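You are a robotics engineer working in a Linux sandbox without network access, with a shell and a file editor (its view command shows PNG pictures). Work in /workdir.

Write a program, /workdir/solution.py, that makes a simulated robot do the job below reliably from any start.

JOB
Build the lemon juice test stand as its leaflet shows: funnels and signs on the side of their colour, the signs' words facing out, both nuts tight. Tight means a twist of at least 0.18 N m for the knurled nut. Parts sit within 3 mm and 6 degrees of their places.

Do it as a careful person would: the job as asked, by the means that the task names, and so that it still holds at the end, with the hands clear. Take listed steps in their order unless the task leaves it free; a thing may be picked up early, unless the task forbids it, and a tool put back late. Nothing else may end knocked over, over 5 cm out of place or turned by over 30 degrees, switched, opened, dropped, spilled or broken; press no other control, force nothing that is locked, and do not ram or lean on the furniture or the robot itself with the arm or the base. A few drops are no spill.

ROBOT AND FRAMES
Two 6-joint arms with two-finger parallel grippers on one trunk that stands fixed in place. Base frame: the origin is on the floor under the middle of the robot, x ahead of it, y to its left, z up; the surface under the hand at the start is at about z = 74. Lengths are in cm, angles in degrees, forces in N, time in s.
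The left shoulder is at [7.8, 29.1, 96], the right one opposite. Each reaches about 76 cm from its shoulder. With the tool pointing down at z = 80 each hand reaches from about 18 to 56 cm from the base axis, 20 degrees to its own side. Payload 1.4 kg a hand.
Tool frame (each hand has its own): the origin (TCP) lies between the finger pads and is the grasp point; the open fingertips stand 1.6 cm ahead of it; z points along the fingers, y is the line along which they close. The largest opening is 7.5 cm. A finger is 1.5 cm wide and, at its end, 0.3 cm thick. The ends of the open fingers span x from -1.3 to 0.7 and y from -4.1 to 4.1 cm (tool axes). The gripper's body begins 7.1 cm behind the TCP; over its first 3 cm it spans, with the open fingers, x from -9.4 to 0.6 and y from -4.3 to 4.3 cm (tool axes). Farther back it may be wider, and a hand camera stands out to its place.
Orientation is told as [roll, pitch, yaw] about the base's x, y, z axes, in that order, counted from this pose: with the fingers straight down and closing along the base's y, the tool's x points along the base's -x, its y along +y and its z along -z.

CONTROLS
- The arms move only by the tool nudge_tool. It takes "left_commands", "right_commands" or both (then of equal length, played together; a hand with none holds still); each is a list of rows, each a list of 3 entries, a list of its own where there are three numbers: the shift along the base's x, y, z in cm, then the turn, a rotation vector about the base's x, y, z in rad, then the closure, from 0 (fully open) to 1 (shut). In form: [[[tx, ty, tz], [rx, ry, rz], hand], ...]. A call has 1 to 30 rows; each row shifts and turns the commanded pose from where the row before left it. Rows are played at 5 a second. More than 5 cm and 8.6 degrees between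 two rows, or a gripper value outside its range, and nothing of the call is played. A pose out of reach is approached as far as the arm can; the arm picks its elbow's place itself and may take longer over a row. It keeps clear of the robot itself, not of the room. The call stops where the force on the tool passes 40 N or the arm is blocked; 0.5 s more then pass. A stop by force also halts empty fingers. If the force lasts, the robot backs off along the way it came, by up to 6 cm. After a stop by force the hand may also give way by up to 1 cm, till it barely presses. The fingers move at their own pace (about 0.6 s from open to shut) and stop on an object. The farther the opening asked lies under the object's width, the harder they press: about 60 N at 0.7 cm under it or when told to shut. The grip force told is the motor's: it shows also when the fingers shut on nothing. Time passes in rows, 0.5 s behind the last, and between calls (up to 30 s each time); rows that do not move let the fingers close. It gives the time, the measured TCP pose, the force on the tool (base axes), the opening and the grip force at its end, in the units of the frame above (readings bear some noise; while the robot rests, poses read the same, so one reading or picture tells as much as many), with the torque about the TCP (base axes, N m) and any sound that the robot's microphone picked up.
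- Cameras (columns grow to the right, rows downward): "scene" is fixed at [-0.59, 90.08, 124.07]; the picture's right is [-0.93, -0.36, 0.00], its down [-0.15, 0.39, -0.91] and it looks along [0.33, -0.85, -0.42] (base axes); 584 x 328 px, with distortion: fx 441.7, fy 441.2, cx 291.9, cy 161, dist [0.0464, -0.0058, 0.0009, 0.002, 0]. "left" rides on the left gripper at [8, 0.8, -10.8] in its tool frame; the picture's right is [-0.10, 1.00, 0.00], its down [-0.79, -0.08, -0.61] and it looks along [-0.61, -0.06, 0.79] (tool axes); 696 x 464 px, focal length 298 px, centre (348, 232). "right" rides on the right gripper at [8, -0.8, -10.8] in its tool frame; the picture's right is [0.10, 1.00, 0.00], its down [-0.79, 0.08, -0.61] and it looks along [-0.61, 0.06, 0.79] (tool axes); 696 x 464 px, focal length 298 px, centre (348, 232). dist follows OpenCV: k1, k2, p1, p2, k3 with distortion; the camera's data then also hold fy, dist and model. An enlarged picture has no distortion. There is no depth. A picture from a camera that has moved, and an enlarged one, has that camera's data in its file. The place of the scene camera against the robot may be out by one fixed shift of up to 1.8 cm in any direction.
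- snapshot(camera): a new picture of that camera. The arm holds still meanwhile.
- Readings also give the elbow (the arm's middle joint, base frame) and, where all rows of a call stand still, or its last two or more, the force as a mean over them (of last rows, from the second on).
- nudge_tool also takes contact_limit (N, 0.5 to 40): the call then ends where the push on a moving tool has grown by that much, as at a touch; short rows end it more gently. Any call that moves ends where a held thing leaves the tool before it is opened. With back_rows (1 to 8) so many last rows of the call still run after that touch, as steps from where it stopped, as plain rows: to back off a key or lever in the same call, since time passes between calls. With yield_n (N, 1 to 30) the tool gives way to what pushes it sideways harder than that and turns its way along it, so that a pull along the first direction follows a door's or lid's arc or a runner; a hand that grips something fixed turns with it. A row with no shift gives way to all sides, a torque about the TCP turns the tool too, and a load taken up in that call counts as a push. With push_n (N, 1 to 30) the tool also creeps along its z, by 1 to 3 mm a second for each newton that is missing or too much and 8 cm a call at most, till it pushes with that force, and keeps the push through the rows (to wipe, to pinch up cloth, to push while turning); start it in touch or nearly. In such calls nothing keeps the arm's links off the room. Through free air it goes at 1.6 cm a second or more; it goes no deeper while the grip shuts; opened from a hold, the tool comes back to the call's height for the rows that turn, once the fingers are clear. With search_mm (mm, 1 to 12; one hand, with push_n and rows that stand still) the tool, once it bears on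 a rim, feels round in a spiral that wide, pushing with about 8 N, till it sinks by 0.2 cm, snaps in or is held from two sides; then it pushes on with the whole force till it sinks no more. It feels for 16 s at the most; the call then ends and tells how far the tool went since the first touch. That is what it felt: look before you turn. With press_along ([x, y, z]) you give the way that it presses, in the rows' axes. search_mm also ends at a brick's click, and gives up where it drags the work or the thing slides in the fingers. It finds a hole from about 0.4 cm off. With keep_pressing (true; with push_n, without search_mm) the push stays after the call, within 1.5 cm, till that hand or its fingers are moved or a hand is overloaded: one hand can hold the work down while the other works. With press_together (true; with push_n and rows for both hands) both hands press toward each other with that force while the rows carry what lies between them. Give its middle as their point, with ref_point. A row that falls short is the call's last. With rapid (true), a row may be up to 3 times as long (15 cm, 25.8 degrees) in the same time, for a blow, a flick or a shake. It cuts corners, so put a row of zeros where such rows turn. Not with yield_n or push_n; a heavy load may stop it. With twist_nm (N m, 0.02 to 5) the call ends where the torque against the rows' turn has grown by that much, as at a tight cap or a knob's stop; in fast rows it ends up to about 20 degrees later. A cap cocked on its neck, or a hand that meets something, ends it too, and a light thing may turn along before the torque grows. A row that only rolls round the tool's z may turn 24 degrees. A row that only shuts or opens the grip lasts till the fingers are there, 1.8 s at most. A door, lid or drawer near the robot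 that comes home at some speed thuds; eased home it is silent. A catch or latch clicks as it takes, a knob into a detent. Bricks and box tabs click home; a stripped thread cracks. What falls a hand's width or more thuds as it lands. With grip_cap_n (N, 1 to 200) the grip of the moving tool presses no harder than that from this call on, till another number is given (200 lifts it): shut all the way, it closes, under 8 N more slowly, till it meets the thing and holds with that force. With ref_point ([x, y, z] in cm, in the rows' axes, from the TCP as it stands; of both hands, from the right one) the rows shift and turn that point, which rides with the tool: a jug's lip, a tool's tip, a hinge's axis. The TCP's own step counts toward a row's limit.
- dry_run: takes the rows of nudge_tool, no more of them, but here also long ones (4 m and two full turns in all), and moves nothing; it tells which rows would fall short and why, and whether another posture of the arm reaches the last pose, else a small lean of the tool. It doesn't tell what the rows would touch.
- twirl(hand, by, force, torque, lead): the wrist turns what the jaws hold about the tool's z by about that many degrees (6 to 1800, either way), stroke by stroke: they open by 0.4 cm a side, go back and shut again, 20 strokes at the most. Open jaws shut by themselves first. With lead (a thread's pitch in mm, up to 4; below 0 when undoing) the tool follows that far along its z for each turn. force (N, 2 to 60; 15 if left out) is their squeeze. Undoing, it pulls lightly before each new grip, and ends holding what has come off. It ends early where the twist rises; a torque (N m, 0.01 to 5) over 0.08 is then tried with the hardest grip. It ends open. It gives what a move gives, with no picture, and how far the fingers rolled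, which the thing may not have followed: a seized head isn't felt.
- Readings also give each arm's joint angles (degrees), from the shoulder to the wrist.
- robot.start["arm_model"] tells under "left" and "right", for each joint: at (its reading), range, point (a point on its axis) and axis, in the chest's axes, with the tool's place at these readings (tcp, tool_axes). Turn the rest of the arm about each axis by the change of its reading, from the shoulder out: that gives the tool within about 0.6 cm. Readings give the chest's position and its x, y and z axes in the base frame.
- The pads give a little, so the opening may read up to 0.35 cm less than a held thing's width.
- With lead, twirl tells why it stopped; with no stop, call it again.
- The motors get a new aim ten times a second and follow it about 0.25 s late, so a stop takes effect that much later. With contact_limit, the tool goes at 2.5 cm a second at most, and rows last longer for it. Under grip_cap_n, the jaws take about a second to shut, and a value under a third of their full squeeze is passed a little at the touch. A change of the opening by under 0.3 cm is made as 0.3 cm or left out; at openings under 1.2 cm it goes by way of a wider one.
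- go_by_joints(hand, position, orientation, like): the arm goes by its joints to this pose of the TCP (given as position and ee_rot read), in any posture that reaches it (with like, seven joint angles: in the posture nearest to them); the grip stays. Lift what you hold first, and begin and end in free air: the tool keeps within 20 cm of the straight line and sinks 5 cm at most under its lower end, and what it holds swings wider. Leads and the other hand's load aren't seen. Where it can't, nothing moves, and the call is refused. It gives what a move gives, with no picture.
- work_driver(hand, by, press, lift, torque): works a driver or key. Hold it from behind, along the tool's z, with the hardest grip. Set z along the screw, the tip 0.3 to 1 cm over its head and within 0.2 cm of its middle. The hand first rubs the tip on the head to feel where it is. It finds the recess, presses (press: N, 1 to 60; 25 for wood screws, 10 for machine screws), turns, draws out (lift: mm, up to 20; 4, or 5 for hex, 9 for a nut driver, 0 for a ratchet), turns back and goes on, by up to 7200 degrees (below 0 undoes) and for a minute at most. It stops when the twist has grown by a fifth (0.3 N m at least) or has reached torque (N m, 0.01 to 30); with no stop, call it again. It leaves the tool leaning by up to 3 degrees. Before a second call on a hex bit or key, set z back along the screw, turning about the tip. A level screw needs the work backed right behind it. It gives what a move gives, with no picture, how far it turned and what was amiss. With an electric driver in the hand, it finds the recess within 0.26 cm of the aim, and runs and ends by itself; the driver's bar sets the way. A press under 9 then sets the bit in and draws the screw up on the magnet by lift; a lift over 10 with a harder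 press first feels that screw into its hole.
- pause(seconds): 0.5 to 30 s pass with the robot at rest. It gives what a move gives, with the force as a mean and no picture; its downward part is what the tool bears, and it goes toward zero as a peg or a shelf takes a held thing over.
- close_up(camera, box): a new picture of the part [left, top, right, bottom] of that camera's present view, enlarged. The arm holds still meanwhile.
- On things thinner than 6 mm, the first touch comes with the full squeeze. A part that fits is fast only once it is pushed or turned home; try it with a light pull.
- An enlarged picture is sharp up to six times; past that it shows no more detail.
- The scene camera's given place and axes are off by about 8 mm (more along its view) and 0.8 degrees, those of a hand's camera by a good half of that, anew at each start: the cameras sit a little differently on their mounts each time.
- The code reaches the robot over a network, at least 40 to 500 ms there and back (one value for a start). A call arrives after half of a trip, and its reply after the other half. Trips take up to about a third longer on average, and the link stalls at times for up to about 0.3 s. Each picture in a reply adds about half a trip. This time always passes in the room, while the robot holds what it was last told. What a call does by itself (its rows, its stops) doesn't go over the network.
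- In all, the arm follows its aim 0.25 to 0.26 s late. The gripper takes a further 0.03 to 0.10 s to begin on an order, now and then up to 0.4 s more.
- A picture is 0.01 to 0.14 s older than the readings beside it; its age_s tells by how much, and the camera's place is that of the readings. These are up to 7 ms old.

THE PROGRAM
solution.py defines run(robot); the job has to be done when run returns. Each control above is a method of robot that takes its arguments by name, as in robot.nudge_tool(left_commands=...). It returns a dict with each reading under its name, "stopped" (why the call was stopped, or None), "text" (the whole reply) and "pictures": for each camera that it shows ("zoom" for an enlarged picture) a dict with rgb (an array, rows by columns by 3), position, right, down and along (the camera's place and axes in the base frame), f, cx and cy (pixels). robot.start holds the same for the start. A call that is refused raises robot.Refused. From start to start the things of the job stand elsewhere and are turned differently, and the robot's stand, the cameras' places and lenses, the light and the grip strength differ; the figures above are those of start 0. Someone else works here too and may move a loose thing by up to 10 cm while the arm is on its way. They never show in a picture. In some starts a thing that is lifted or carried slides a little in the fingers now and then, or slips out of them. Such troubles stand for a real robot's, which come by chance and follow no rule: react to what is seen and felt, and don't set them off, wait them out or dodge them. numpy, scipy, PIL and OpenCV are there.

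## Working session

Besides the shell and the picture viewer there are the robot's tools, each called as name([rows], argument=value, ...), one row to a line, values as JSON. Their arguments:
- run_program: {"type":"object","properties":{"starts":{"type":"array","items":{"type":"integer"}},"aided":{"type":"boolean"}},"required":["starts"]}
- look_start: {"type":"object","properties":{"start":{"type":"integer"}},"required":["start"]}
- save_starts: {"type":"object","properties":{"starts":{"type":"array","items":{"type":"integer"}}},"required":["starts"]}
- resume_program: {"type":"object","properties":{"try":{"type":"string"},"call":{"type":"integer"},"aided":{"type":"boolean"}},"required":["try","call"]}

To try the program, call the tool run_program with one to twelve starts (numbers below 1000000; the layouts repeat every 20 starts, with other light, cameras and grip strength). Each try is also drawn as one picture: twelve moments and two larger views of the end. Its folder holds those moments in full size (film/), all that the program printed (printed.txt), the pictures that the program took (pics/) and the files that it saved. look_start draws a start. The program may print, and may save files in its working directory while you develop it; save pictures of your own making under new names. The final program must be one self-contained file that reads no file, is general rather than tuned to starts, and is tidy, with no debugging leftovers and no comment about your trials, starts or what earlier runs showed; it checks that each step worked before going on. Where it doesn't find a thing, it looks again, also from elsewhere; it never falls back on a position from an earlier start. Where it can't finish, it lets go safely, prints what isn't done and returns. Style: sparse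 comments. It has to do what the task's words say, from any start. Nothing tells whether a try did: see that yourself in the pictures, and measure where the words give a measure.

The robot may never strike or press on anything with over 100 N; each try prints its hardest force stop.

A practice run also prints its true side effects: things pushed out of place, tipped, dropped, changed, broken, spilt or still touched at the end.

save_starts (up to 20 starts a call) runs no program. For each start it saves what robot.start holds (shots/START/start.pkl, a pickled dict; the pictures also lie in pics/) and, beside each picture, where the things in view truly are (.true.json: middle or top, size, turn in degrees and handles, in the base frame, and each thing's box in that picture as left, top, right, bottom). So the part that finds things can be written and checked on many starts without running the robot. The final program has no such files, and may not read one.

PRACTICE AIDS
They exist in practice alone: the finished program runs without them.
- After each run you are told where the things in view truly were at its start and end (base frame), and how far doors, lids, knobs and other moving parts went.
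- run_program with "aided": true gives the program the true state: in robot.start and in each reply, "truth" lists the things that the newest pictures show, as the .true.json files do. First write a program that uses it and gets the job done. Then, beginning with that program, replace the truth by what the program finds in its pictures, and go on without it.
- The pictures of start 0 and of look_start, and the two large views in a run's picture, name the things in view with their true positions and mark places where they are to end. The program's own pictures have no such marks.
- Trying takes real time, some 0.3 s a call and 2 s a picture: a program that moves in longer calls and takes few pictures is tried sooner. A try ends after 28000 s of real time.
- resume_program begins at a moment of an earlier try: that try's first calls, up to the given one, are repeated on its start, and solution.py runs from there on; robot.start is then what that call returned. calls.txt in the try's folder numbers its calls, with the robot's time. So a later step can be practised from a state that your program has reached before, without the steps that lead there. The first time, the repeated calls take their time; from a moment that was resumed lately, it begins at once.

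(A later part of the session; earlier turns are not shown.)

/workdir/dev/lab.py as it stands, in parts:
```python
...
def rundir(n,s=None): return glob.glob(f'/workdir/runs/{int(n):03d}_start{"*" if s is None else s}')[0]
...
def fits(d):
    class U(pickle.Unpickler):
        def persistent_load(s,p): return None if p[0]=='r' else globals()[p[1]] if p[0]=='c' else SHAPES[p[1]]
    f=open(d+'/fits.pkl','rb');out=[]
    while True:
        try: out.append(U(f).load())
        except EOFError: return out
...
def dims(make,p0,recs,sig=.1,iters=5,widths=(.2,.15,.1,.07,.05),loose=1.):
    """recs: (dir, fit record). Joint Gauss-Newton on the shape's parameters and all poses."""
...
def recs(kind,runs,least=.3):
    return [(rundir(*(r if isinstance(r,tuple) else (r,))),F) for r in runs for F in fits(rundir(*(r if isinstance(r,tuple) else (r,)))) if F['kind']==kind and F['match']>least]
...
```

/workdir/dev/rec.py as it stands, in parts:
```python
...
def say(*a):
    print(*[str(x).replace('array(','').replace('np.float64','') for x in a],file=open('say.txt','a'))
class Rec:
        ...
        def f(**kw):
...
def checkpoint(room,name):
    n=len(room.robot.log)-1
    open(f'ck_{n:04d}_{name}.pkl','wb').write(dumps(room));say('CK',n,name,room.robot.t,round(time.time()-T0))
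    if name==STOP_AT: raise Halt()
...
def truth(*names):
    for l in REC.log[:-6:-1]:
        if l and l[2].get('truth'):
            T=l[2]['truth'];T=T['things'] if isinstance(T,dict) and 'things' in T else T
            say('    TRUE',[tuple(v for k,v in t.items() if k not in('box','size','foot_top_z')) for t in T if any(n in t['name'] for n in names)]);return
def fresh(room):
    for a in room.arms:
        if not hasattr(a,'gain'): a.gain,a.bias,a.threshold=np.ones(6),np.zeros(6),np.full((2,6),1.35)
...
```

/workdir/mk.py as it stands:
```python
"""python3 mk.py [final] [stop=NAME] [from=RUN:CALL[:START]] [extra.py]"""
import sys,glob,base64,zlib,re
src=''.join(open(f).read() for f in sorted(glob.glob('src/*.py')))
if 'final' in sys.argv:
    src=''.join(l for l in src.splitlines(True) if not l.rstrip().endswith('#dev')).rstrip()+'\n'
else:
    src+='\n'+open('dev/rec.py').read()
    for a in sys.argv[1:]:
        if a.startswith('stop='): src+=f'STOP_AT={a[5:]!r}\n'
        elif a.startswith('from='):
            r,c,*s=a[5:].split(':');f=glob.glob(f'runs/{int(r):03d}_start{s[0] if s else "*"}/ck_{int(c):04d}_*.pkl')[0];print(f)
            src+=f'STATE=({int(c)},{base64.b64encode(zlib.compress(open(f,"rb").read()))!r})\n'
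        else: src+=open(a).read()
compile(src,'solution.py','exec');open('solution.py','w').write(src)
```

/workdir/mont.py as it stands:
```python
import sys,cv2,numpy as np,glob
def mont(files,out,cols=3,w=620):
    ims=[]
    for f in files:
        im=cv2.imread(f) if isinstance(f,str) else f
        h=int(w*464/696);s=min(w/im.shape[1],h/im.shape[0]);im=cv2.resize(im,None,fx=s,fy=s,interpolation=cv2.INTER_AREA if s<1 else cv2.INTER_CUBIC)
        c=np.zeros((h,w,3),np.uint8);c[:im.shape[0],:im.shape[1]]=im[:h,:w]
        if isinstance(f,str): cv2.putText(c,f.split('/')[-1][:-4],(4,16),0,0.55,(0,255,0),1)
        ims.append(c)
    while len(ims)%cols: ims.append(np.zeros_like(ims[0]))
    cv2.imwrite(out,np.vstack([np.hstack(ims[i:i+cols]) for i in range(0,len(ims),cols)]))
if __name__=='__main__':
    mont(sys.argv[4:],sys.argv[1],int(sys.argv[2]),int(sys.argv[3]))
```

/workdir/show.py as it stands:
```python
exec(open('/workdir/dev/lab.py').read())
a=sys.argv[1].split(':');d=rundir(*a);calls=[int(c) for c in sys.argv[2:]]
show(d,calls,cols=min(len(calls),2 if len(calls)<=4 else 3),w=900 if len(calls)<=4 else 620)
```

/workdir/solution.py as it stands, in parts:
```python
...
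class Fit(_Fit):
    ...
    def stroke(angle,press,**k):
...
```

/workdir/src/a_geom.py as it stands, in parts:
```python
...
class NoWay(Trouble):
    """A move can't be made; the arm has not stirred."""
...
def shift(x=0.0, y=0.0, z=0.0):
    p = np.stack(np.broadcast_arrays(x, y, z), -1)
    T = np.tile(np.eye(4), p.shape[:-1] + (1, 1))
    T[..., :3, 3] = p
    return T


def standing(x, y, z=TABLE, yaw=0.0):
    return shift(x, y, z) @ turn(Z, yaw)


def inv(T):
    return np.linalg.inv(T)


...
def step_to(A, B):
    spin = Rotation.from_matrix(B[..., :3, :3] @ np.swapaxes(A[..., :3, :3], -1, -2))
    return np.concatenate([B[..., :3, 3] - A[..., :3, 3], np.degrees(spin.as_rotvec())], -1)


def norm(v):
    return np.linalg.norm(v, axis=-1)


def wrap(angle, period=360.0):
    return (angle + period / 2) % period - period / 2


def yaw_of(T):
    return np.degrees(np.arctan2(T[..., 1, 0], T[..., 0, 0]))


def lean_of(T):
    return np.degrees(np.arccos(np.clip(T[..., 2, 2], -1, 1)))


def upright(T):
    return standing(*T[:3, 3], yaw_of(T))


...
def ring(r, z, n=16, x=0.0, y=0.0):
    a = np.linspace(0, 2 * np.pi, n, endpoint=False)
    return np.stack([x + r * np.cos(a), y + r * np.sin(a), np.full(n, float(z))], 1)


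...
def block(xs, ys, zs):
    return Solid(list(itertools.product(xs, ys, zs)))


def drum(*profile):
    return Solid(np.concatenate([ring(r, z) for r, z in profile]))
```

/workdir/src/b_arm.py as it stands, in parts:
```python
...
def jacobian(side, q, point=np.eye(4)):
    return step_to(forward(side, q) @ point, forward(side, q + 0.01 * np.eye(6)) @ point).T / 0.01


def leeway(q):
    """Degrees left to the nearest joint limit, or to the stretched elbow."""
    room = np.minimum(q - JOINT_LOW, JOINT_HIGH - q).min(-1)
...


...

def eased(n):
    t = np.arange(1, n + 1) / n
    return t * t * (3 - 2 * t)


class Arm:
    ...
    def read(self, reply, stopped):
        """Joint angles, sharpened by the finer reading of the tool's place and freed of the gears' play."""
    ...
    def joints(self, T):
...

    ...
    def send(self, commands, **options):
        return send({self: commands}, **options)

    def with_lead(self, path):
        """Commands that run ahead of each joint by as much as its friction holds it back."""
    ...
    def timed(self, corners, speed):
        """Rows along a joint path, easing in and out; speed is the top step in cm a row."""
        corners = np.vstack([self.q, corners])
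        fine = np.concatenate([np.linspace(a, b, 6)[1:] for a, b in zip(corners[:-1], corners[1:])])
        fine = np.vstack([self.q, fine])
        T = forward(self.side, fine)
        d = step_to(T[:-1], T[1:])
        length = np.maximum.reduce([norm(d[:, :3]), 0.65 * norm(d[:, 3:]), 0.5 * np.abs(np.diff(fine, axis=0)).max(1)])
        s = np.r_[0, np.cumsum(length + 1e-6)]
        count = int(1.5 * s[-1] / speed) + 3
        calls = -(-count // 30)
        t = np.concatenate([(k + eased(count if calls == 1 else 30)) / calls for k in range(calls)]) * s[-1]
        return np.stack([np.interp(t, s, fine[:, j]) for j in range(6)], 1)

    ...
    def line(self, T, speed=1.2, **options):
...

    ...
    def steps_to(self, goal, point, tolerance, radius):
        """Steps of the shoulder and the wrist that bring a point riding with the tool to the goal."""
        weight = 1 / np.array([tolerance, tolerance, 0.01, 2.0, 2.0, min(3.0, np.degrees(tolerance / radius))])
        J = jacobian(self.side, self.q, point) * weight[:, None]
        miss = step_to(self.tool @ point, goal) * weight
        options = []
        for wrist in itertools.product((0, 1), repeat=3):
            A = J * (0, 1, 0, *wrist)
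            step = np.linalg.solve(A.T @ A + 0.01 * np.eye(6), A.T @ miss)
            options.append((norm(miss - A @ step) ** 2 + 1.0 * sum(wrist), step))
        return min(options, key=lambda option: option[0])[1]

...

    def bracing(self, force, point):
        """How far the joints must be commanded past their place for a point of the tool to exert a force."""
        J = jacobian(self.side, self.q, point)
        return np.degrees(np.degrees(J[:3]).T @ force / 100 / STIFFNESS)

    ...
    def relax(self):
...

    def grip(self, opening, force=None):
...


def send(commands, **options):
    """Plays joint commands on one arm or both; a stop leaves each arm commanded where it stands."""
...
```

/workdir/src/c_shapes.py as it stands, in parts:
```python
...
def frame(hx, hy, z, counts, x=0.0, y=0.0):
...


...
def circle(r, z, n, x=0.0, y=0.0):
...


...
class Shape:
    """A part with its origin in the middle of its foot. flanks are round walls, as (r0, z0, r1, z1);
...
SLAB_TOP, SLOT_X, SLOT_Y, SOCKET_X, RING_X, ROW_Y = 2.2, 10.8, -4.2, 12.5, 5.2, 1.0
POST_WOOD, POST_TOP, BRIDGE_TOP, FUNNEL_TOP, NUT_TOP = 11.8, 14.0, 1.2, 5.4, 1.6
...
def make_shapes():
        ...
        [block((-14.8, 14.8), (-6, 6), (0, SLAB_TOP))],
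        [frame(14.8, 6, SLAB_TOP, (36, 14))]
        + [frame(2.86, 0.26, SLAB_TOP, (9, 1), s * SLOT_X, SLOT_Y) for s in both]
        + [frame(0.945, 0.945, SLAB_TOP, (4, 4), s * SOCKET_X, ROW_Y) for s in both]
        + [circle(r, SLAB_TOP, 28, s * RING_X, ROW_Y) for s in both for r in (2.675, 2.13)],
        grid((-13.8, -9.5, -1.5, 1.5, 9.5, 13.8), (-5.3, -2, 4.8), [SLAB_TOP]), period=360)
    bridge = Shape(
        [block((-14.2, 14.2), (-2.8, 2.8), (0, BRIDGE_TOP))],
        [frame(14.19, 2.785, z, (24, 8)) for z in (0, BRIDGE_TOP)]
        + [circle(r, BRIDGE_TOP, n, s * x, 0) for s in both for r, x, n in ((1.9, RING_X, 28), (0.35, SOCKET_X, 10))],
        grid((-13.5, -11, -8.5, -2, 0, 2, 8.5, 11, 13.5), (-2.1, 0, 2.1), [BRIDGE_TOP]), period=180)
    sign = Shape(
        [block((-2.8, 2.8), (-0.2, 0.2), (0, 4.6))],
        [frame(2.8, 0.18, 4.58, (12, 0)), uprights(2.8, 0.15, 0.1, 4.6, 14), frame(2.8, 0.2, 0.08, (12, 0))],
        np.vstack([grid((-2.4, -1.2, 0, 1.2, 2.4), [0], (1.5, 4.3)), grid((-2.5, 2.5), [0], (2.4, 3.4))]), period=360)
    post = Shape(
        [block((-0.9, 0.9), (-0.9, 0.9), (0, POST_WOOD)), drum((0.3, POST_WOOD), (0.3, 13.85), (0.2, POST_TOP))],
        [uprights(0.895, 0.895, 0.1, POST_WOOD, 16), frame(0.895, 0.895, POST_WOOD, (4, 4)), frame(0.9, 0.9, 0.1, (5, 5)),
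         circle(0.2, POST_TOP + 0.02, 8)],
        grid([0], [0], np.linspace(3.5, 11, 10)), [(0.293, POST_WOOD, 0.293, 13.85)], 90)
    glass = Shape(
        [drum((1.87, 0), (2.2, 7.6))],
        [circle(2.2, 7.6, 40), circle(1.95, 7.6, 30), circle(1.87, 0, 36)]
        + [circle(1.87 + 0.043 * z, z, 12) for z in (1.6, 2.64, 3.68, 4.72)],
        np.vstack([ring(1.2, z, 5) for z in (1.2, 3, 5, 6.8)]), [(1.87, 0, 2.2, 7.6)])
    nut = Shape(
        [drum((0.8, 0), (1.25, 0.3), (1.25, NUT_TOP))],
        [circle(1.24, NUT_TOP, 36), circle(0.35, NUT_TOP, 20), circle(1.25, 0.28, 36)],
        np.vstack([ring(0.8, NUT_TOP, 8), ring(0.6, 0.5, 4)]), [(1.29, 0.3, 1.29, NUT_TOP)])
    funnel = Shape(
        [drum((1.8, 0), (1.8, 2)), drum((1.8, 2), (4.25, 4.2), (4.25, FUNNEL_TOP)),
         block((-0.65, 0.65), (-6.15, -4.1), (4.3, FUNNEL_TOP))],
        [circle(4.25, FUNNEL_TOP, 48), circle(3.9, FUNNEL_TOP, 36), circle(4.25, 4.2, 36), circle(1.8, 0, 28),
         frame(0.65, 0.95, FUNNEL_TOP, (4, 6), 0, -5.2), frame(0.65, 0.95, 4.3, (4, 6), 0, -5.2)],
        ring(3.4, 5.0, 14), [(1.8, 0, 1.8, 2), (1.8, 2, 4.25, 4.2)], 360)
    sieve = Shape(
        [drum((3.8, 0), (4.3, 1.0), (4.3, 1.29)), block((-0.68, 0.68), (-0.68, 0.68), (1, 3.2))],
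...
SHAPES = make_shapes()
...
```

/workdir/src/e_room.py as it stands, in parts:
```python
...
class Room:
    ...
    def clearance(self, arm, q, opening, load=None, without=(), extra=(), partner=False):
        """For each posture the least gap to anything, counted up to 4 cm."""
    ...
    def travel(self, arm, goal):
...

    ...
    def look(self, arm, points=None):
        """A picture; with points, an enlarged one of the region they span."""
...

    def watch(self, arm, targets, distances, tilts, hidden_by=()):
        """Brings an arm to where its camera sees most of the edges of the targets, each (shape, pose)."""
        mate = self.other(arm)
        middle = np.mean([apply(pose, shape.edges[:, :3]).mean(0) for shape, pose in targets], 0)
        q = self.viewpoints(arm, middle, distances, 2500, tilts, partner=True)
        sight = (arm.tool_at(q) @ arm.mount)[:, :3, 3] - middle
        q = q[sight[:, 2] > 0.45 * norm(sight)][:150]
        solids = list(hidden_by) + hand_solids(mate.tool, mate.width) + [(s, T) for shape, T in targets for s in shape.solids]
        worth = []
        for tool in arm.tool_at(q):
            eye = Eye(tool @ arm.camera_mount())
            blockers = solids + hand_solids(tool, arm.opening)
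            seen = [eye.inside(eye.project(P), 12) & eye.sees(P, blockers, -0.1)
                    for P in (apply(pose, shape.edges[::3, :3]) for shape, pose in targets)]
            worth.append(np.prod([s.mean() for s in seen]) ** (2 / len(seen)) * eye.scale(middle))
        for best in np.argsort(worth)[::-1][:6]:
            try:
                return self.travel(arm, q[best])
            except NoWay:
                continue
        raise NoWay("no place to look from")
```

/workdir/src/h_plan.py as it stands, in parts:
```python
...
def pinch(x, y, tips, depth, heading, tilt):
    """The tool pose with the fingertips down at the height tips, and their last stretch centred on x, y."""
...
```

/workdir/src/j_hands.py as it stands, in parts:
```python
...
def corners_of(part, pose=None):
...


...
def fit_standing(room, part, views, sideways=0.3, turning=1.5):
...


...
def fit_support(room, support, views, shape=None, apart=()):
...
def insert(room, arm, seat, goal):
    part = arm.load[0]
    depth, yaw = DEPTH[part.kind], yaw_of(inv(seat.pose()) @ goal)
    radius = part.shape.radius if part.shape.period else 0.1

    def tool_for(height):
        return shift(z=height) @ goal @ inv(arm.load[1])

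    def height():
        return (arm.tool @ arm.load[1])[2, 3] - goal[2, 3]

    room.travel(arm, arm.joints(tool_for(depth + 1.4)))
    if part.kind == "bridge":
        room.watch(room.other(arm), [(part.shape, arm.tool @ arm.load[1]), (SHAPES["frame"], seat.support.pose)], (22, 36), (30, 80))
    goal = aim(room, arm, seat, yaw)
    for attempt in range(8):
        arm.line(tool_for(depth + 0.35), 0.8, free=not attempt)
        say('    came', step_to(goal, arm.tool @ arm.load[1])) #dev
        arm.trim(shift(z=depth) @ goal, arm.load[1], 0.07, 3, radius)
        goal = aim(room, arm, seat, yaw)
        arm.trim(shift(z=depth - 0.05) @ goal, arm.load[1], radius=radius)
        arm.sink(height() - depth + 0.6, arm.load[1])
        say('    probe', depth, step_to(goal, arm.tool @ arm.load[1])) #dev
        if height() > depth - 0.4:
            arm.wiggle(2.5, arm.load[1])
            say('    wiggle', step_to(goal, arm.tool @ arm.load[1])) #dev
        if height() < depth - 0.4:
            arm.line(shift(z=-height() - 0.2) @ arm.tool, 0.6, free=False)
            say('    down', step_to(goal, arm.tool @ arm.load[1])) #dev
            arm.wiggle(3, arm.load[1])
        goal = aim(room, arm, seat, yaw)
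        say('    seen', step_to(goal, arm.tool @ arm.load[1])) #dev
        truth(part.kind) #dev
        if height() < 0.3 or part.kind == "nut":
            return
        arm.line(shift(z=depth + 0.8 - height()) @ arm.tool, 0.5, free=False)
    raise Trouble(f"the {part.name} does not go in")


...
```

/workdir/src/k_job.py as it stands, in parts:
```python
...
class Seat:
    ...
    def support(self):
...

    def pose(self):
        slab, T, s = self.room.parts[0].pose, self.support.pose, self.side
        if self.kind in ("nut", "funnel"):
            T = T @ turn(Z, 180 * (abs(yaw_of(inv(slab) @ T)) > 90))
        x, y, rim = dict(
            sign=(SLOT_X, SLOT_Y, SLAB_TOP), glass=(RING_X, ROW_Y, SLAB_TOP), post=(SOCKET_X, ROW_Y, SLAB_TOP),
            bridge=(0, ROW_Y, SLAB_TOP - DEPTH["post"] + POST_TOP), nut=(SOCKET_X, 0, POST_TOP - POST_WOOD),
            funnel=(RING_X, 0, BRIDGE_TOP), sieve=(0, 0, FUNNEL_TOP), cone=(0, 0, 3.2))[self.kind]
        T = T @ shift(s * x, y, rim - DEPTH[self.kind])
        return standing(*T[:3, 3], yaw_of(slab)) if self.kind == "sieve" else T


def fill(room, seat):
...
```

```bash
cd /workdir && grep -v 'held\|trim\|came' runs/026*/say.txt | cut -c1-200 | tail -n +20 | head -90
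```

```text
    wiggle [ 0.11 -0.05  0.11  0.26  0.56 -0.29]
    down [ 0.12 -0.07 -0.18  0.29  0.61 -0.24]
    base slab 0.92 0.87 284 [ 0.03 -0.11 -0.04 -0.05 -0.01 -0.09]
    seen [ 0.04  0.01 -0.15  0.39  0.88 -0.18]
    TRUE [('square post', [47.4, 16.0, 81.6], -101.0, 1), ('square post', [42.7, -8.5, 81.6], -101.0, 0)]
    see post 0.88 0.76 63 [-0.04  0.04  0.06 -0.31  0.1  -0.16]
    result [-0.04  0.12 -0.07  0.   -0.1  -0.25]
237.7 121 bridge 0 [('left', 7, [43.9 ,  3.83]))]
    see bridge 0.39 0.17 111 [ 0.11  0.04  0.13 -0.2   0.01  1.32]
    found again [29.89 -1.43]
269.8 131 bridge 0 [('left', 7, [43.9 ,  3.83]))]
    see bridge 0.84 0.73 112 [ 0.01 -0.41  0.46 -1.32  0.07 -0.06]
    sank [ 0.04 -0.01  0.14  0.41 -0.44 -0.15]
    width 5.55
    base slab 0.8 0.55 232 [-0.05  0.31 -0.14  1.05 -0.11  0.26]
    aside 0.77 0.47 236 [ 0.05 -0.12 -0.28  2.14  0.11  0.45]
    base slab 0.84 0.63 212 [ 0.17 -0.01  0.09  0.03 -0.18 -0.08]
    aside 0.78 0.54 233 [ 0.07 -0.16 -0.18  2.18 -0.07  0.18]
    probe 2.2 [-0.23  0.11  0.89  1.86  2.06 -0.08]
    down [ 0.14 -0.16  0.13  1.47  1.5  -0.02]
    base slab 0.81 0.55 175 [ 0.19 -0.05  0.17  0.25  1.18 -0.03]
    aside 0.81 0.54 259 [ 0.26 -0.1   0.06  2.52 -0.18  0.11]
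    seen [-0.15 -0.09  0.07  0.21  0.67  0.05]
    TRUE [('funnel bridge', [45.1, 3.7, 87.0], -101.0, 2)]
    see bridge 0.78 0.67 105 [-0.18  0.08  0.06 -0.83  0.13 -0.5 ]
    result [ -0.55   0.14   0.1    1.93  -0.32 179.51]
CK 168 bridge 326.3 95
left 180.0 64.12730688502288
    see nut 0.78 0.7 83 [ 0.31 -0.09 -0.38  0.11  0.22  0.  ]
    width 2.51
True
    base bridge 0.8 0.64 50 [-0.08 -0.15 -0.17  0.79  0.19  0.01]
    base bridge 0.87 0.77 40 [ 0.07 -0.02 -0.07  0.14 -0.19  0.08]
    probe 1.0 [-0.04  0.    0.6   0.37  1.72  1.42]
    down [ 0.1  -0.09  0.62  0.14  1.22  1.4 ]
    base bridge 0.87 0.78 40 [-0.03 -0.01 -0.01 -0.43 -0.21 -0.07]
    seen [-0.08 -0.08  0.69  0.74  1.82  1.4 ]
    TRUE [('knurled nut', [47.2, 15.7, 89.4], -22.0, 2), ('knurled nut', [23.8, 7.9, 74.8], 1.0, 0)]
CK 201 on 397.8 122
stroke -50 [ -0.06   0.19   0.09   0.42   0.48 -49.74] [-0.78  1.82 -0.17  0.46 -1.29  1.25] [-0.06, 0.03, 0.08] [-5.0, 1.5, 0.0]
    TRUE [('funnel bridge', [44.9, 3.8, 87.0], -101.0, 0), ('knurled nut', [47.1, 16.0, 89.4], -72.0, 3), ('knurled nut', [23.8, 7.9, 74.8], 1.0, 0)]
stroke -50 [  0.13  -0.15  -0.32  -0.07  -0.01 -49.52] [-0.63 -2.43  1.3  -1.33 -1.55  1.6 ] [-0.11, 0.12, 0.12] [3.4, -0.9, -1.2]
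    TRUE [('funnel bridge', [44.9, 3.7, 87.0], -101.0, 0), ('knurled nut', [47.2, 15.9, 89.0], -122.0, 1), ('knurled nut', [23.8, 7.9, 74.8], 1.0, 0)]
stroke -50 [ -0.14  -0.04  -0.11  -0.33   0.13 -49.21] [-0.84 -2.15  1.58 -1.86  1.    1.69] [0.08, 0.03, 0.11] [6.6, -2.6, 2.0]
    TRUE [('funnel bridge', [44.9, 3.7, 87.0], -101.0, 0), ('knurled nut', [47.3, 16.0, 89.0], -171.0, 1), ('knurled nut', [23.8, 7.9, 74.8], 1.0, 0)]
    TRUE [('funnel bridge', [45.0, 3.8, 87.0], -101.0, 0), ('knurled nut', [47.3, 16.0, 89.0], -171.0, 0), ('knurled nut', [23.8, 7.9, 74.8], 1.0, 0)]
stroke 150 [  0.01  -0.14   0.31  -0.97  -0.4  150.33] [ 0.75 -1.98  1.05 -1.18  1.4  -0.64] [0.12, 0.07, 0.0] [8.1, -2.4, 0.6]
stroke -75 [ -0.47   0.25  -0.     0.08   0.88 -74.41] [-0.69  2.08 -1.62  0.86 -1.19  1.66] [-0.07, 0.01, 0.06] [-10.6, 3.9, -0.1]
stroke -75 [  0.37   0.33  -0.02  -0.33  -0.09 -74.37] [-0.76 -2.31  1.38 -1.71  0.8   1.63] [0.08, 0.06, 0.08] [7.9, -2.9, 0.9]
    TRUE [('funnel bridge', [44.9, 3.7, 87.0], -101.0, 0), ('knurled nut', [47.2, 16.0, 88.9], 39.0, 1), ('knurled nut', [23.8, 7.9, 74.8], 1.0, 0)]
    TRUE [('funnel bridge', [45.0, 3.8, 87.0], -101.0, 0), ('knurled nut', [47.3, 16.0, 88.9], 39.0, 0), ('knurled nut', [23.8, 7.9, 74.8], 1.0, 0)]
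stroke 150 [ -0.15  -1.12   0.19  -0.82  -0.36 149.94] [ 0.83 -1.96  0.75 -1.    1.39 -0.95] [0.08, 0.09, -0.08] [8.1, -2.1, 1.8]
stroke -75 [ -0.6    0.83   0.01  -0.04   0.72 -74.69] [-0.7   1.73 -1.    0.69 -1.35  1.37] [-0.12, 0.03, 0.1] [-6.1, 1.9, -0.1]
stroke -75 [  0.75   0.8    0.02   0.27  -0.04 -74.55] [-0.71 -2.    0.86 -1.43 -1.08  1.49] [-0.07, 0.12, 0.08] [8.9, -3.7, 1.9]
    TRUE [('funnel bridge', [44.9, 3.6, 87.0], -101.0, 0), ('knurled nut', [47.3, 15.9, 88.9], -106.0, 1), ('knurled nut', [23.8, 7.9, 74.8], 1.0, 0)]
    TRUE [('funnel bridge', [44.9, 3.7, 87.0], -101.0, 0), ('knurled nut', [47.3, 16.0, 88.9], -106.0, 0), ('knurled nut', [23.8, 7.9, 74.8], 1.0, 0)]
stroke 150 [ -0.33  -1.96   0.04  -0.78  -0.15 149.89] [ 0.6  -1.82  0.17 -0.59  1.24 -1.23] [0.1, 0.04, -0.03] [8.0, -3.0, 1.3]
stroke -75 [ -1.02   1.25   0.    -0.22   0.28 -74.8 ] [-0.63  2.12 -1.66  1.29 -1.67  1.33] [-0.12, 0.0, 0.04] [-7.5, 2.6, -0.8]
stroke -75 [  0.99   1.3   -0.19  -0.43  -0.01 -75.05] [-0.69 -2.06  0.56 -1.24 -1.73  1.01] [-0.06, 0.06, 0.07] [7.1, -3.1, 0.8]
    TRUE [('funnel bridge', [45.6, 4.4, 87.1], -102.0, 4), ('knurled nut', [48.4, 16.8, 88.9], -106.0, 5), ('knurled nut', [23.8, 7.9, 74.8], 1.0, 0)]
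    TRUE [('funnel bridge', [46.1, 4.5, 87.1], -103.0, 7), ('knurled nut', [49.2, 16.8, 88.9], -105.0, 9), ('knurled nut', [23.8, 7.9, 74.8], 1.0, 0)]
stroke 150 [  1.73  -3.19   0.05  -0.46  -0.33 149.97] [ 0.75 -2.08  0.65 -1.08 -1.03 -1.01] [-0.07, 0.12, -0.06] [7.8, -2.5, 1.9]
stroke -75 [ -2.11   1.08  -0.16  -0.19   0.28 -74.94] [-0.75  1.79 -1.44  1.5  -1.64  1.08] [-0.1, -0.08, 0.05] [-7.3, 2.9, -1.2]
stroke -75 [  0.57   2.29  -0.17  -0.06  -0.15 -74.71] [-0.77 -2.24  0.88 -1.13 -1.49  1.29] [-0.02, 0.09, 0.06] [6.4, -2.5, -0.6]
    TRUE [('funnel bridge', [45.2, 3.8, 87.0], -102.0, 2), ('knurled nut', [47.9, 16.2, 88.9], -107.0, 2), ('knurled nut', [23.8, 7.9, 74.8], 1.0, 0)]
    TRUE [('funnel bridge', [45.8, 4.2, 87.1], -103.0, 6), ('knurled nut', [49.0, 16.4, 88.9], -106.0, 7), ('knurled nut', [23.8, 7.9, 74.8], 1.0, 0)]
stroke 150 [  2.38  -4.     0.08  -0.66  -0.41 149.99] [ 0.66 -1.84  0.35 -0.89 -0.98 -1.1 ] [-0.03, 0.12, -0.09] [6.2, -2.6, 0.3]
stroke -75 [ -2.83   0.98  -0.23  -0.01   0.43 -75.04] [-0.69  1.79 -1.58  1.62  0.97  1.06] [0.02, -0.06, 0.08] [-9.2, 3.7, -3.1]
stroke -75 [  0.4    2.99  -0.2   -0.15  -0.07 -74.85] [-0.89 -2.51  1.24 -1.35 -1.57  1.02] [-0.07, 0.16, 0.05] [8.5, -3.8, 1.4]
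    TRUE [('funnel bridge', [45.0, 3.8, 87.0], -101.0, 0), ('knurled nut', [47.4, 16.2, 88.9], -106.0, 1), ('knurled nut', [23.8, 7.9, 74.8], 1.0, 0)]
    TRUE [('funnel bridge', [45.8, 4.1, 87.1], -103.0, 6), ('knurled nut', [48.9, 16.4, 88.9], -105.0, 7), ('knurled nut', [23.8, 7.9, 74.8], 1.0, 0)]
stroke 150 [  2.71  -4.56   0.12  -0.87   0.01 150.07] [ 0.56 -1.5  -0.14 -0.59 -1.29 -1.09] [-0.03, 0.08, -0.1] [6.6, -2.1, 1.5]
stroke -75 [ -3.07   1.44  -0.28  -0.06   0.28 -74.96] [-0.85  1.89 -1.87  1.94  0.87  0.98] [0.09, -0.07, 0.09] [-3.8, 2.5, 0.3]
stroke -75 [  0.69   3.35  -0.23  -0.02  -0.26 -74.82] [-0.96 -2.01  0.33 -0.77 -1.52  1.  ] [-0.02, 0.1, 0.07] [8.7, -3.1, 1.2]
    TRUE [('funnel bridge', [45.1, 3.8, 87.0], -101.0, 1), ('knurled nut', [47.7, 16.1, 88.9], -104.0, 2), ('knurled nut', [23.8, 7.9, 74.8], 1.0, 0)]
    TRUE [('funnel bridge', [45.8, 4.1, 87.1], -103.0, 5), ('knurled nut', [48.9, 16.4, 88.9], -104.0, 7), ('knurled nut', [23.8, 7.9, 74.8], 1.0, 0)]
stroke 150 [  3.    -5.48   0.04  -0.56  -0.27 150.07] [ 0.48 -1.9   0.42 -0.98 -1.09 -1.2 ] [-0.04, 0.08, -0.08] [5.8, -2.2, -0.1]
stroke -75 [ -3.44   1.74  -0.26  -0.22   0.53 -75.11] [-0.75  1.62 -1.45  1.53  0.81  0.93] [0.0, -0.11, 0.07] [-9.5, 2.7, -2.0]
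stroke -75 [  0.82   3.91  -0.19   0.27   0.2  -74.84] [-0.82 -2.04  0.32 -1.11 -1.18  1.17] [-0.05, 0.11, 0.07] [7.4, -1.8, 0.4]
    TRUE [('funnel bridge', [45.1, 3.7, 87.0], -101.0, 0), ('knurled nut', [47.6, 16.0, 88.9], -101.0, 1), ('knurled nut', [23.8, 7.9, 74.8], 1.0, 0)]
    TRUE [('funnel bridge', [45.5, 4.1, 87.2], -104.0, 5), ('knurled nut', [48.7, 16.3, 88.9], -101.0, 6), ('knurled nut', [23.8, 7.9, 74.8], 1.0, 0)]
stroke 150 [  3.62  -6.58   0.09  -0.82  -0.14 150.24] [ 0.55 -1.72  0.21 -0.75 -1.15 -0.96] [0.0, 0.11, -0.07] [7.6, -1.6, 1.3]
stroke -75 [ -4.46   1.91  -0.32  -0.04   0.32 -74.93] [-0.66  1.88 -1.97  2.1   0.87  1.22] [0.04, -0.11, 0.08] [-8.1, 2.8, -1.3]
stroke -75 [  0.46   5.06  -0.15  -0.06   0.77 -74.97] [-0.82 -1.94  0.11  1.33 -1.33  1.04] [-0.14, -0.01, 0.05] [6.5, -2.7, 0.5]
    TRUE [('funnel bridge', [45.0, 3.8, 87.0], -101.0, 0), ('knurled nut', [47.3, 16.1, 88.9], -101.0, 0), ('knurled nut', [23.8, 7.9, 74.8], 1.0, 0)]
    TRUE [('funnel bridge', [45.6, 4.0, 87.1], -102.0, 4), ('knurled nut', [48.5, 16.3, 88.9], -102.0, 5), ('knurled nut', [23.8, 7.9, 74.8], 1.0, 0)]
stroke 150 [  2.6   -7.27  -0.19   4.37  -0.04 149.14] [ 0.47 -1.81  0.17 -4.57 -1.47 -2.06] [-0.05, 0.13, -0.09] [1.9, -1.6, 0.4]
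stroke -75 [ -4.75   2.68  -0.33   0.39   0.74 -75.02] [-0.76  1.81 -1.85  1.83 -1.02  1.05] [-0.07, -0.06, 0.05] [-8.2, 2.1, -1.8]
stroke -75 [  0.99   5.31   0.07  -0.51   1.19 -74.96] [-0.87 -2.06  0.68  0.37 -1.61  0.93] [-0.09, 0.04, 0.12] [7.2, -2.8, 1.4]
    TRUE [('funnel bridge', [44.9, 3.8, 87.0], -101.0, 0), ('knurled nut', [47.4, 16.0, 88.9], -102.0, 0), ('knurled nut', [23.8, 7.9, 74.8], 1.0, 0)]
```

```bash
cd /workdir && cat > /tmp/d2.py <<'E'
exec(open('/workdir/dev/lab.py').read())
def bridge(hy,R,X,r,x,z0):
    return Shape([block((-14.2, 14.2), (-2.8, 2.8), (0, BRIDGE_TOP))],[frame(14.19,hy, z, (30, 8)) for z in (z0, BRIDGE_TOP)]+[circle(r_, BRIDGE_TOP, n, s * x_, 0) for s in (-1,1) for r_, x_, n in ((R,X, 28), (r,x, 10))],None)
R=[(d,F) for d,F in recs('bridge',[26],.6) if len(F['views'])==3]
R=[(d,dict(F,views=F['views'][:1])) for d,F in R]
Sb,Db=dims(bridge,dict(hy=2.8,R=1.9,X=5.2,r=.37,x=12.5,z0=0.),R,sig=.06)
d=rundir(26)
L=[(F['kind'],[v['call'] for v in F['views']]) for F in fits(d)];print(L[-22:])
E
python3 /tmp/d2.py
```

```text
{'hy': (2.792, 0.015), 'R': (1.867, 0.013), 'X': (5.191, 0.024), 'r': (0.357, 0.016), 'x': (12.484, 0.027), 'z0': (0.039, 0.021)} [0.89 0.88 0.84]
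[('bridge', [132]), ('bridge', [139]), ('bridge', [141]), ('bridge', [144]), ('frame', [145, 146, 147]), ('bridge', [145, 146, 147]), ('bridge', [151]), ('frame', [152, 153, 154]), ('bridge', [152, 153, 154]), ('bridge', [161]), ('frame', [162, 163, 164]), ('bridge', [162, 163, 164]), ('bridge', [168]), ('nut', [172]), ('nut', [180]), ('nut', [182]), ('nut', [187]), ('bridge', [186, 187]), ('nut', [193]), ('bridge', [192, 193]), ('nut', [201]), ('bridge', [200, 201])]
```

```bash
cd /workdir && python3 show.py 26 152 153 154 151 192 193
```

```text
(no output)
```

View /workdir/v/a.png

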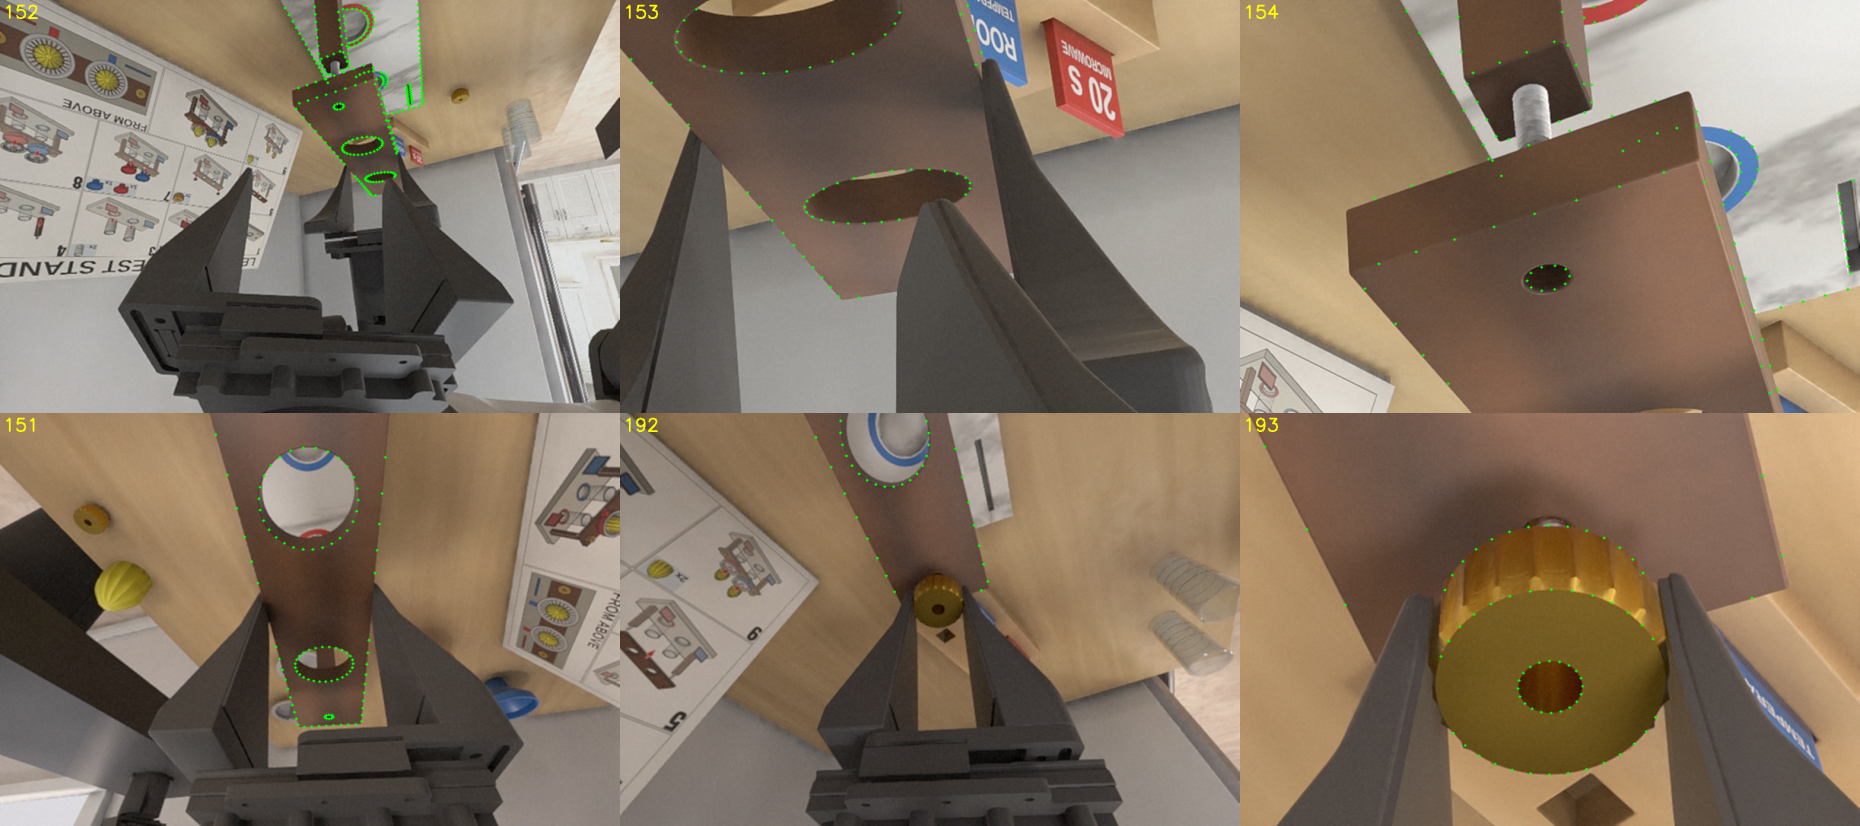

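```bash
cd /workdir && python3 - <<'E'
p='src/c_shapes.py';s=open(p).read()
s=s.replace('''        [drum((0.8, 0), (1.25, 0.3), (1.25, NUT_TOP))],
        [circle(1.24, NUT_TOP, 36), circle(0.35, NUT_TOP, 20), circle(1.25, 0.28, 36)],
        np.vstack([ring(0.8, NUT_TOP, 8), ring(0.6, 0.5, 4)]), [(1.29, 0.3, 1.29, NUT_TOP)])''','''        [drum((0.8, 0), (1.22, 0.3), (1.22, NUT_TOP))],
        [circle(1.21, NUT_TOP, 36), circle(0.341, NUT_TOP, 20), circle(1.22, 0.3, 36)],
        np.vstack([ring(0.8, NUT_TOP, 8), ring(0.6, 0.5, 4)]), [(1.26, 0.3, 1.26, NUT_TOP)])''')
s=s.replace('[frame(14.19, 2.785, z, (24, 8))','[frame(14.19, 2.79, z, (40, 12))').replace('((1.9, RING_X, 28), (0.35, SOCKET_X, 10))','((1.89, RING_X, 32), (0.355, SOCKET_X, 12))')
open(p,'w').write(s)
p='src/e_room.py';s=open(p).read()
s=s.replace('def watch(self, arm, targets, distances, tilts, hidden_by=()):','def watch(self, arm, targets, distances, tilts, across=None, hidden_by=()):')
s=s.replace('''        q = q[sight[:, 2] > 0.45 * norm(sight)][:150]
''','''        steep = sight[:, 2] > 0.45 * norm(sight)
        q = q[steep if across is None else steep & (np.abs(sight @ across) < 0.7 * norm(sight[:, :2]))][:150]
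''')
s=s.replace('distances, 2500, tilts','distances, 4000, tilts')
open(p,'w').write(s)
p='src/b_arm.py';s=open(p).read()
s=s.replace('''def eased(n):
    t = np.arange(1, n + 1) / n
    return t * t * (3 - 2 * t)
''','''def paces(count, ramp=5):
    """Steps, as shares of the top speed, that ease in and out."""
    k = np.arange(count) + 0.5
    return np.minimum(1, np.minimum(k, count - k) / ramp)
''')
a=s.index('        count = int(1.5 * s[-1]');b=s.index('        return np.stack([np.interp')
s=s[:a]+'''        calls = int(s[-1] / (25 * speed)) + 1
        count = next(n for n in range(4, 31) if paces(n).sum() * speed * calls >= s[-1])
        t = np.cumsum(np.tile(paces(count), calls))
        t *= s[-1] / t[-1]
'''+s[b:]
open(p,'w').write(s)

p='src/j_hands.py';s=open(p).read()
s=s.replace('''(SHAPES["frame"], seat.support.pose)], (22, 36), (30, 80))''','''(SHAPES["frame"], seat.support.pose)], (22, 36), (30, 80), goal[:3, 0])''')
s=s.replace('nut=1.0','nut=0.4').replace('if height() < 0.3 or part.kind == "nut":','if height() < min(0.3, depth / 2):')
s=s.replace('''        if height() > depth - 0.4:
            arm.wiggle''','''        if height() > depth - entered:
            arm.wiggle''').replace('if height() < depth - 0.4:','if height() < depth - entered:').replace('''    radius = part.shape.radius if part.shape.period else 0.1
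''','''    radius, entered = part.shape.radius if part.shape.period else 0.1, min(0.4, depth / 2)
''')
s+='''

# ---------------------------------------------------------------- the nuts

PITCH, THREAD = 0.1, 0.6


def widest_sweep(room, nut):
    """The arm, the hold and the headings with which a nut can be turned farthest at a stroke."""
    headings, options = np.arange(-140, 141, 10.0), []
    for arm, tilt in itertools.product(room.arms, range(0, 50, 7)):
        hold = pinch(0, 0, 0.55, 1.0, 0, tilt)
        able = np.ones(len(headings), bool)
        for height in (-THREAD, 3.0):
            q = arm.joints(standing(*nut.pose[:2, 3], nut.pose[2, 3] + height, headings) @ hold)
            able &= leeway(q) > 4
        able[able] = room.clearance(arm, q[able], 3.8, without=[nut]) > 1 if able.any() else False
        labels, count = ndimage.label(able)
        for run in (headings[labels == k + 1] for k in range(count)):
            span = min(np.ptp(run), 180)
            options.append((span - 1.5 * tilt, arm, hold, run.mean() + span / 2, span))
    if not options or max(option[4] for option in options) < 30:
        raise NoWay("the nut is out of reach")
    return max(options, key=lambda option: option[0])[1:]


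def swing(arm, nut, hold, start, end, speed, press=0.0, **options):
    """Swings the hand round the nut's axis; gives the heading reached and the reply."""
    headings = np.linspace(start, end, int(abs(end - start) / 4) + 2)
    heights = nut.pose[2, 3] + np.minimum(headings - start, 0) * PITCH / 360
    path = arm.timed(arm.joints(standing(*nut.pose[:2, 3], heights, headings) @ hold)[1:], speed)
    push = np.array([arm.bracing(np.array([0, 0, -press]), np.eye(4), q) for q in path])
    reply = arm.send(arm.with_lead(path) + push, **options)
    return end + wrap(yaw_of(arm.tool @ inv(hold)) - end), reply
'''
open(p,'w').write(s)
p='src/b_arm.py';s=open(p).read()
s=s.replace('def bracing(self, force, point):','def bracing(self, force, point, q=None):').replace('''        J = jacobian(self.side, self.q, point)
        return np.degrees(np.degrees''','''        J = jacobian(self.side, self.q if q is None else q, point)
        return np.degrees(np.degrees''')
open(p,'w').write(s)
p='src/k_job.py';s=open(p).read()
s=s.replace('nut=(SOCKET_X, 0, POST_TOP - POST_WOOD)','nut=(SOCKET_X, 0, POST_TOP - POST_WOOD)')
open(p,'w').write(s)
E
cat > dev/n1.py <<'E'
def resumed(room):
    fresh(room)
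    for p in room.parts: p.shape=SHAPES[p.kind]
    for seat in room.seats:
        if seat.kind in('post','bridge'): fill(room,seat)
    checkpoint(room,'bridge')
    seat=[s for s in room.seats if s.kind=='nut' and s.side==-1][0]
    fill(room,seat);nut=seat.part
    arm,hold,start,span=widest_sweep(room,nut);say(arm.name,lean_of(hold),start,span)
    at=lambda h:standing(*nut.pose[:3,3],h)@hold
    arm.opening=3.8;room.travel(arm,arm.joints(shift(z=3)@at(start)))
    def see():
        v=[room.look(arm),room.look(arm,corners_of(nut))]
        fit_support(room,seat.support,v);f=fit_standing(room,nut,v[1:]);nut.pose=upright(f.pose);say('   gap',step_to(seat.pose(),f.pose)[:3]+[0,0,.6]);truth('nut')
    see();arm.line(at(start))
    for rep in range(20):
        if rep%3==0: see()
        arm.grip(0,15)
        h,r=swing(arm,nut,hold,start,start-span,5,1.5 if rep<2 else 0,twist_nm=.2)
        say('stroke',rep,round(start-h),arm.width,r[arm.name+'_torque'],step_to(at(h),arm.tool)[:3])
        nut.pose=shift(z=-(start-h)*PITCH/360)@nut.pose
        arm.relax();arm.grip(3.8)
        swing(arm,nut,hold,h,start,5)
        if r['stopped']: break
    see()
    for F,tw in((15,.12),(15,.2),(15,.3),(25,.3),(25,.45),(60,.6),(60,.9),(60,1.3)):
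        arm.grip(0,F)
        h,r=swing(arm,nut,hold,start,start-40,1.,0,twist_nm=tw)
        say('final',F,tw,round(start-h,1),r[arm.name+'_torque'],arm.command-arm.q)
        arm.relax();arm.grip(3.8);swing(arm,nut,hold,h,start,3);room.look(arm,corners_of(nut));truth('nut','slab')
E
python3 mk.py from=19:49 dev/n1.py
```

```text
runs/019_start0/ck_0049_survey.pkl
```

resume_program(try="019_start0", call=49, aided=true)

```text
start 0: the program ran to its end; ended at 751 s after 283 calls; force stops 0; side effects: none; picture: runs/027_start0/film.png
truly, at the start (base frame, cm): marble slab middle [44.0, 4.0, 75.1], turned -101.0 degrees; funnel bridge middle [30.9, 4.5, 74.6], turned -90.0 degrees; square post middle [52.0, 36.6, 81.4], turned -79.0 degrees; test glass middle [27.8, 44.2, 77.8], turned -43.0 degrees; blue sign middle [47.8, 27.7, 77.7], turned -79.0 degrees; blue funnel middle [66.7, -37.2, 76.7], turned -74.0 degrees; pip sieve middle [36.3, -21.1, 75.6], turned 177.0 degrees; reamer cone middle [21.5, 0.7, 76.7], turned 163.0 degrees; square post middle [53.3, 29.5, 81.4], turned -79.0 degrees; test glass middle [27.2, 35.1, 77.8], turned 159.0 degrees; red sign middle [46.1, 36.3, 77.7], turned -79.0 degrees; red funnel middle [53.4, -21.8, 76.7], turned -118.0 degrees; pip sieve middle [30.1, -34.3, 75.6], turned -23.0 degrees; reamer cone middle [40.6, -33.1, 76.7], turned -130.0 degrees; knurled nut middle [35.6, 23.3, 74.8], turned -103.0 degrees; knurled nut middle [23.8, 7.9, 74.8], turned 1.0 degrees
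truly, at the end (base frame, cm): marble slab middle [44.0, 4.0, 75.1], turned -101.0 degrees; funnel bridge middle [44.9, 3.8, 87.0], turned -101.0 degrees; square post middle [47.4, 16.1, 81.6], turned -102.0 degrees; test glass middle [27.8, 44.2, 77.8], turned -43.0 degrees; blue sign middle [47.8, 27.7, 77.7], turned -79.0 degrees; blue funnel middle [66.7, -37.2, 76.7], turned -74.0 degrees; pip sieve middle [36.3, -21.1, 75.6], turned 177.0 degrees; reamer cone middle [21.5, 0.7, 76.7], turned 163.0 degrees; square post middle [42.7, -8.5, 81.6], turned -101.0 degrees; test glass middle [27.2, 35.1, 77.8], turned 159.0 degrees; red sign middle [46.1, 36.4, 77.7], turned -79.0 degrees; red funnel middle [53.4, -21.8, 76.7], turned -118.0 degrees; pip sieve middle [30.1, -34.3, 75.6], turned -23.0 degrees; reamer cone middle [40.6, -33.1, 76.7], turned -130.0 degrees; knurled nut middle [47.4, 16.1, 88.4], turned -72.0 degrees; knurled nut middle [23.8, 7.9, 74.8], turned 1.0 degrees
```

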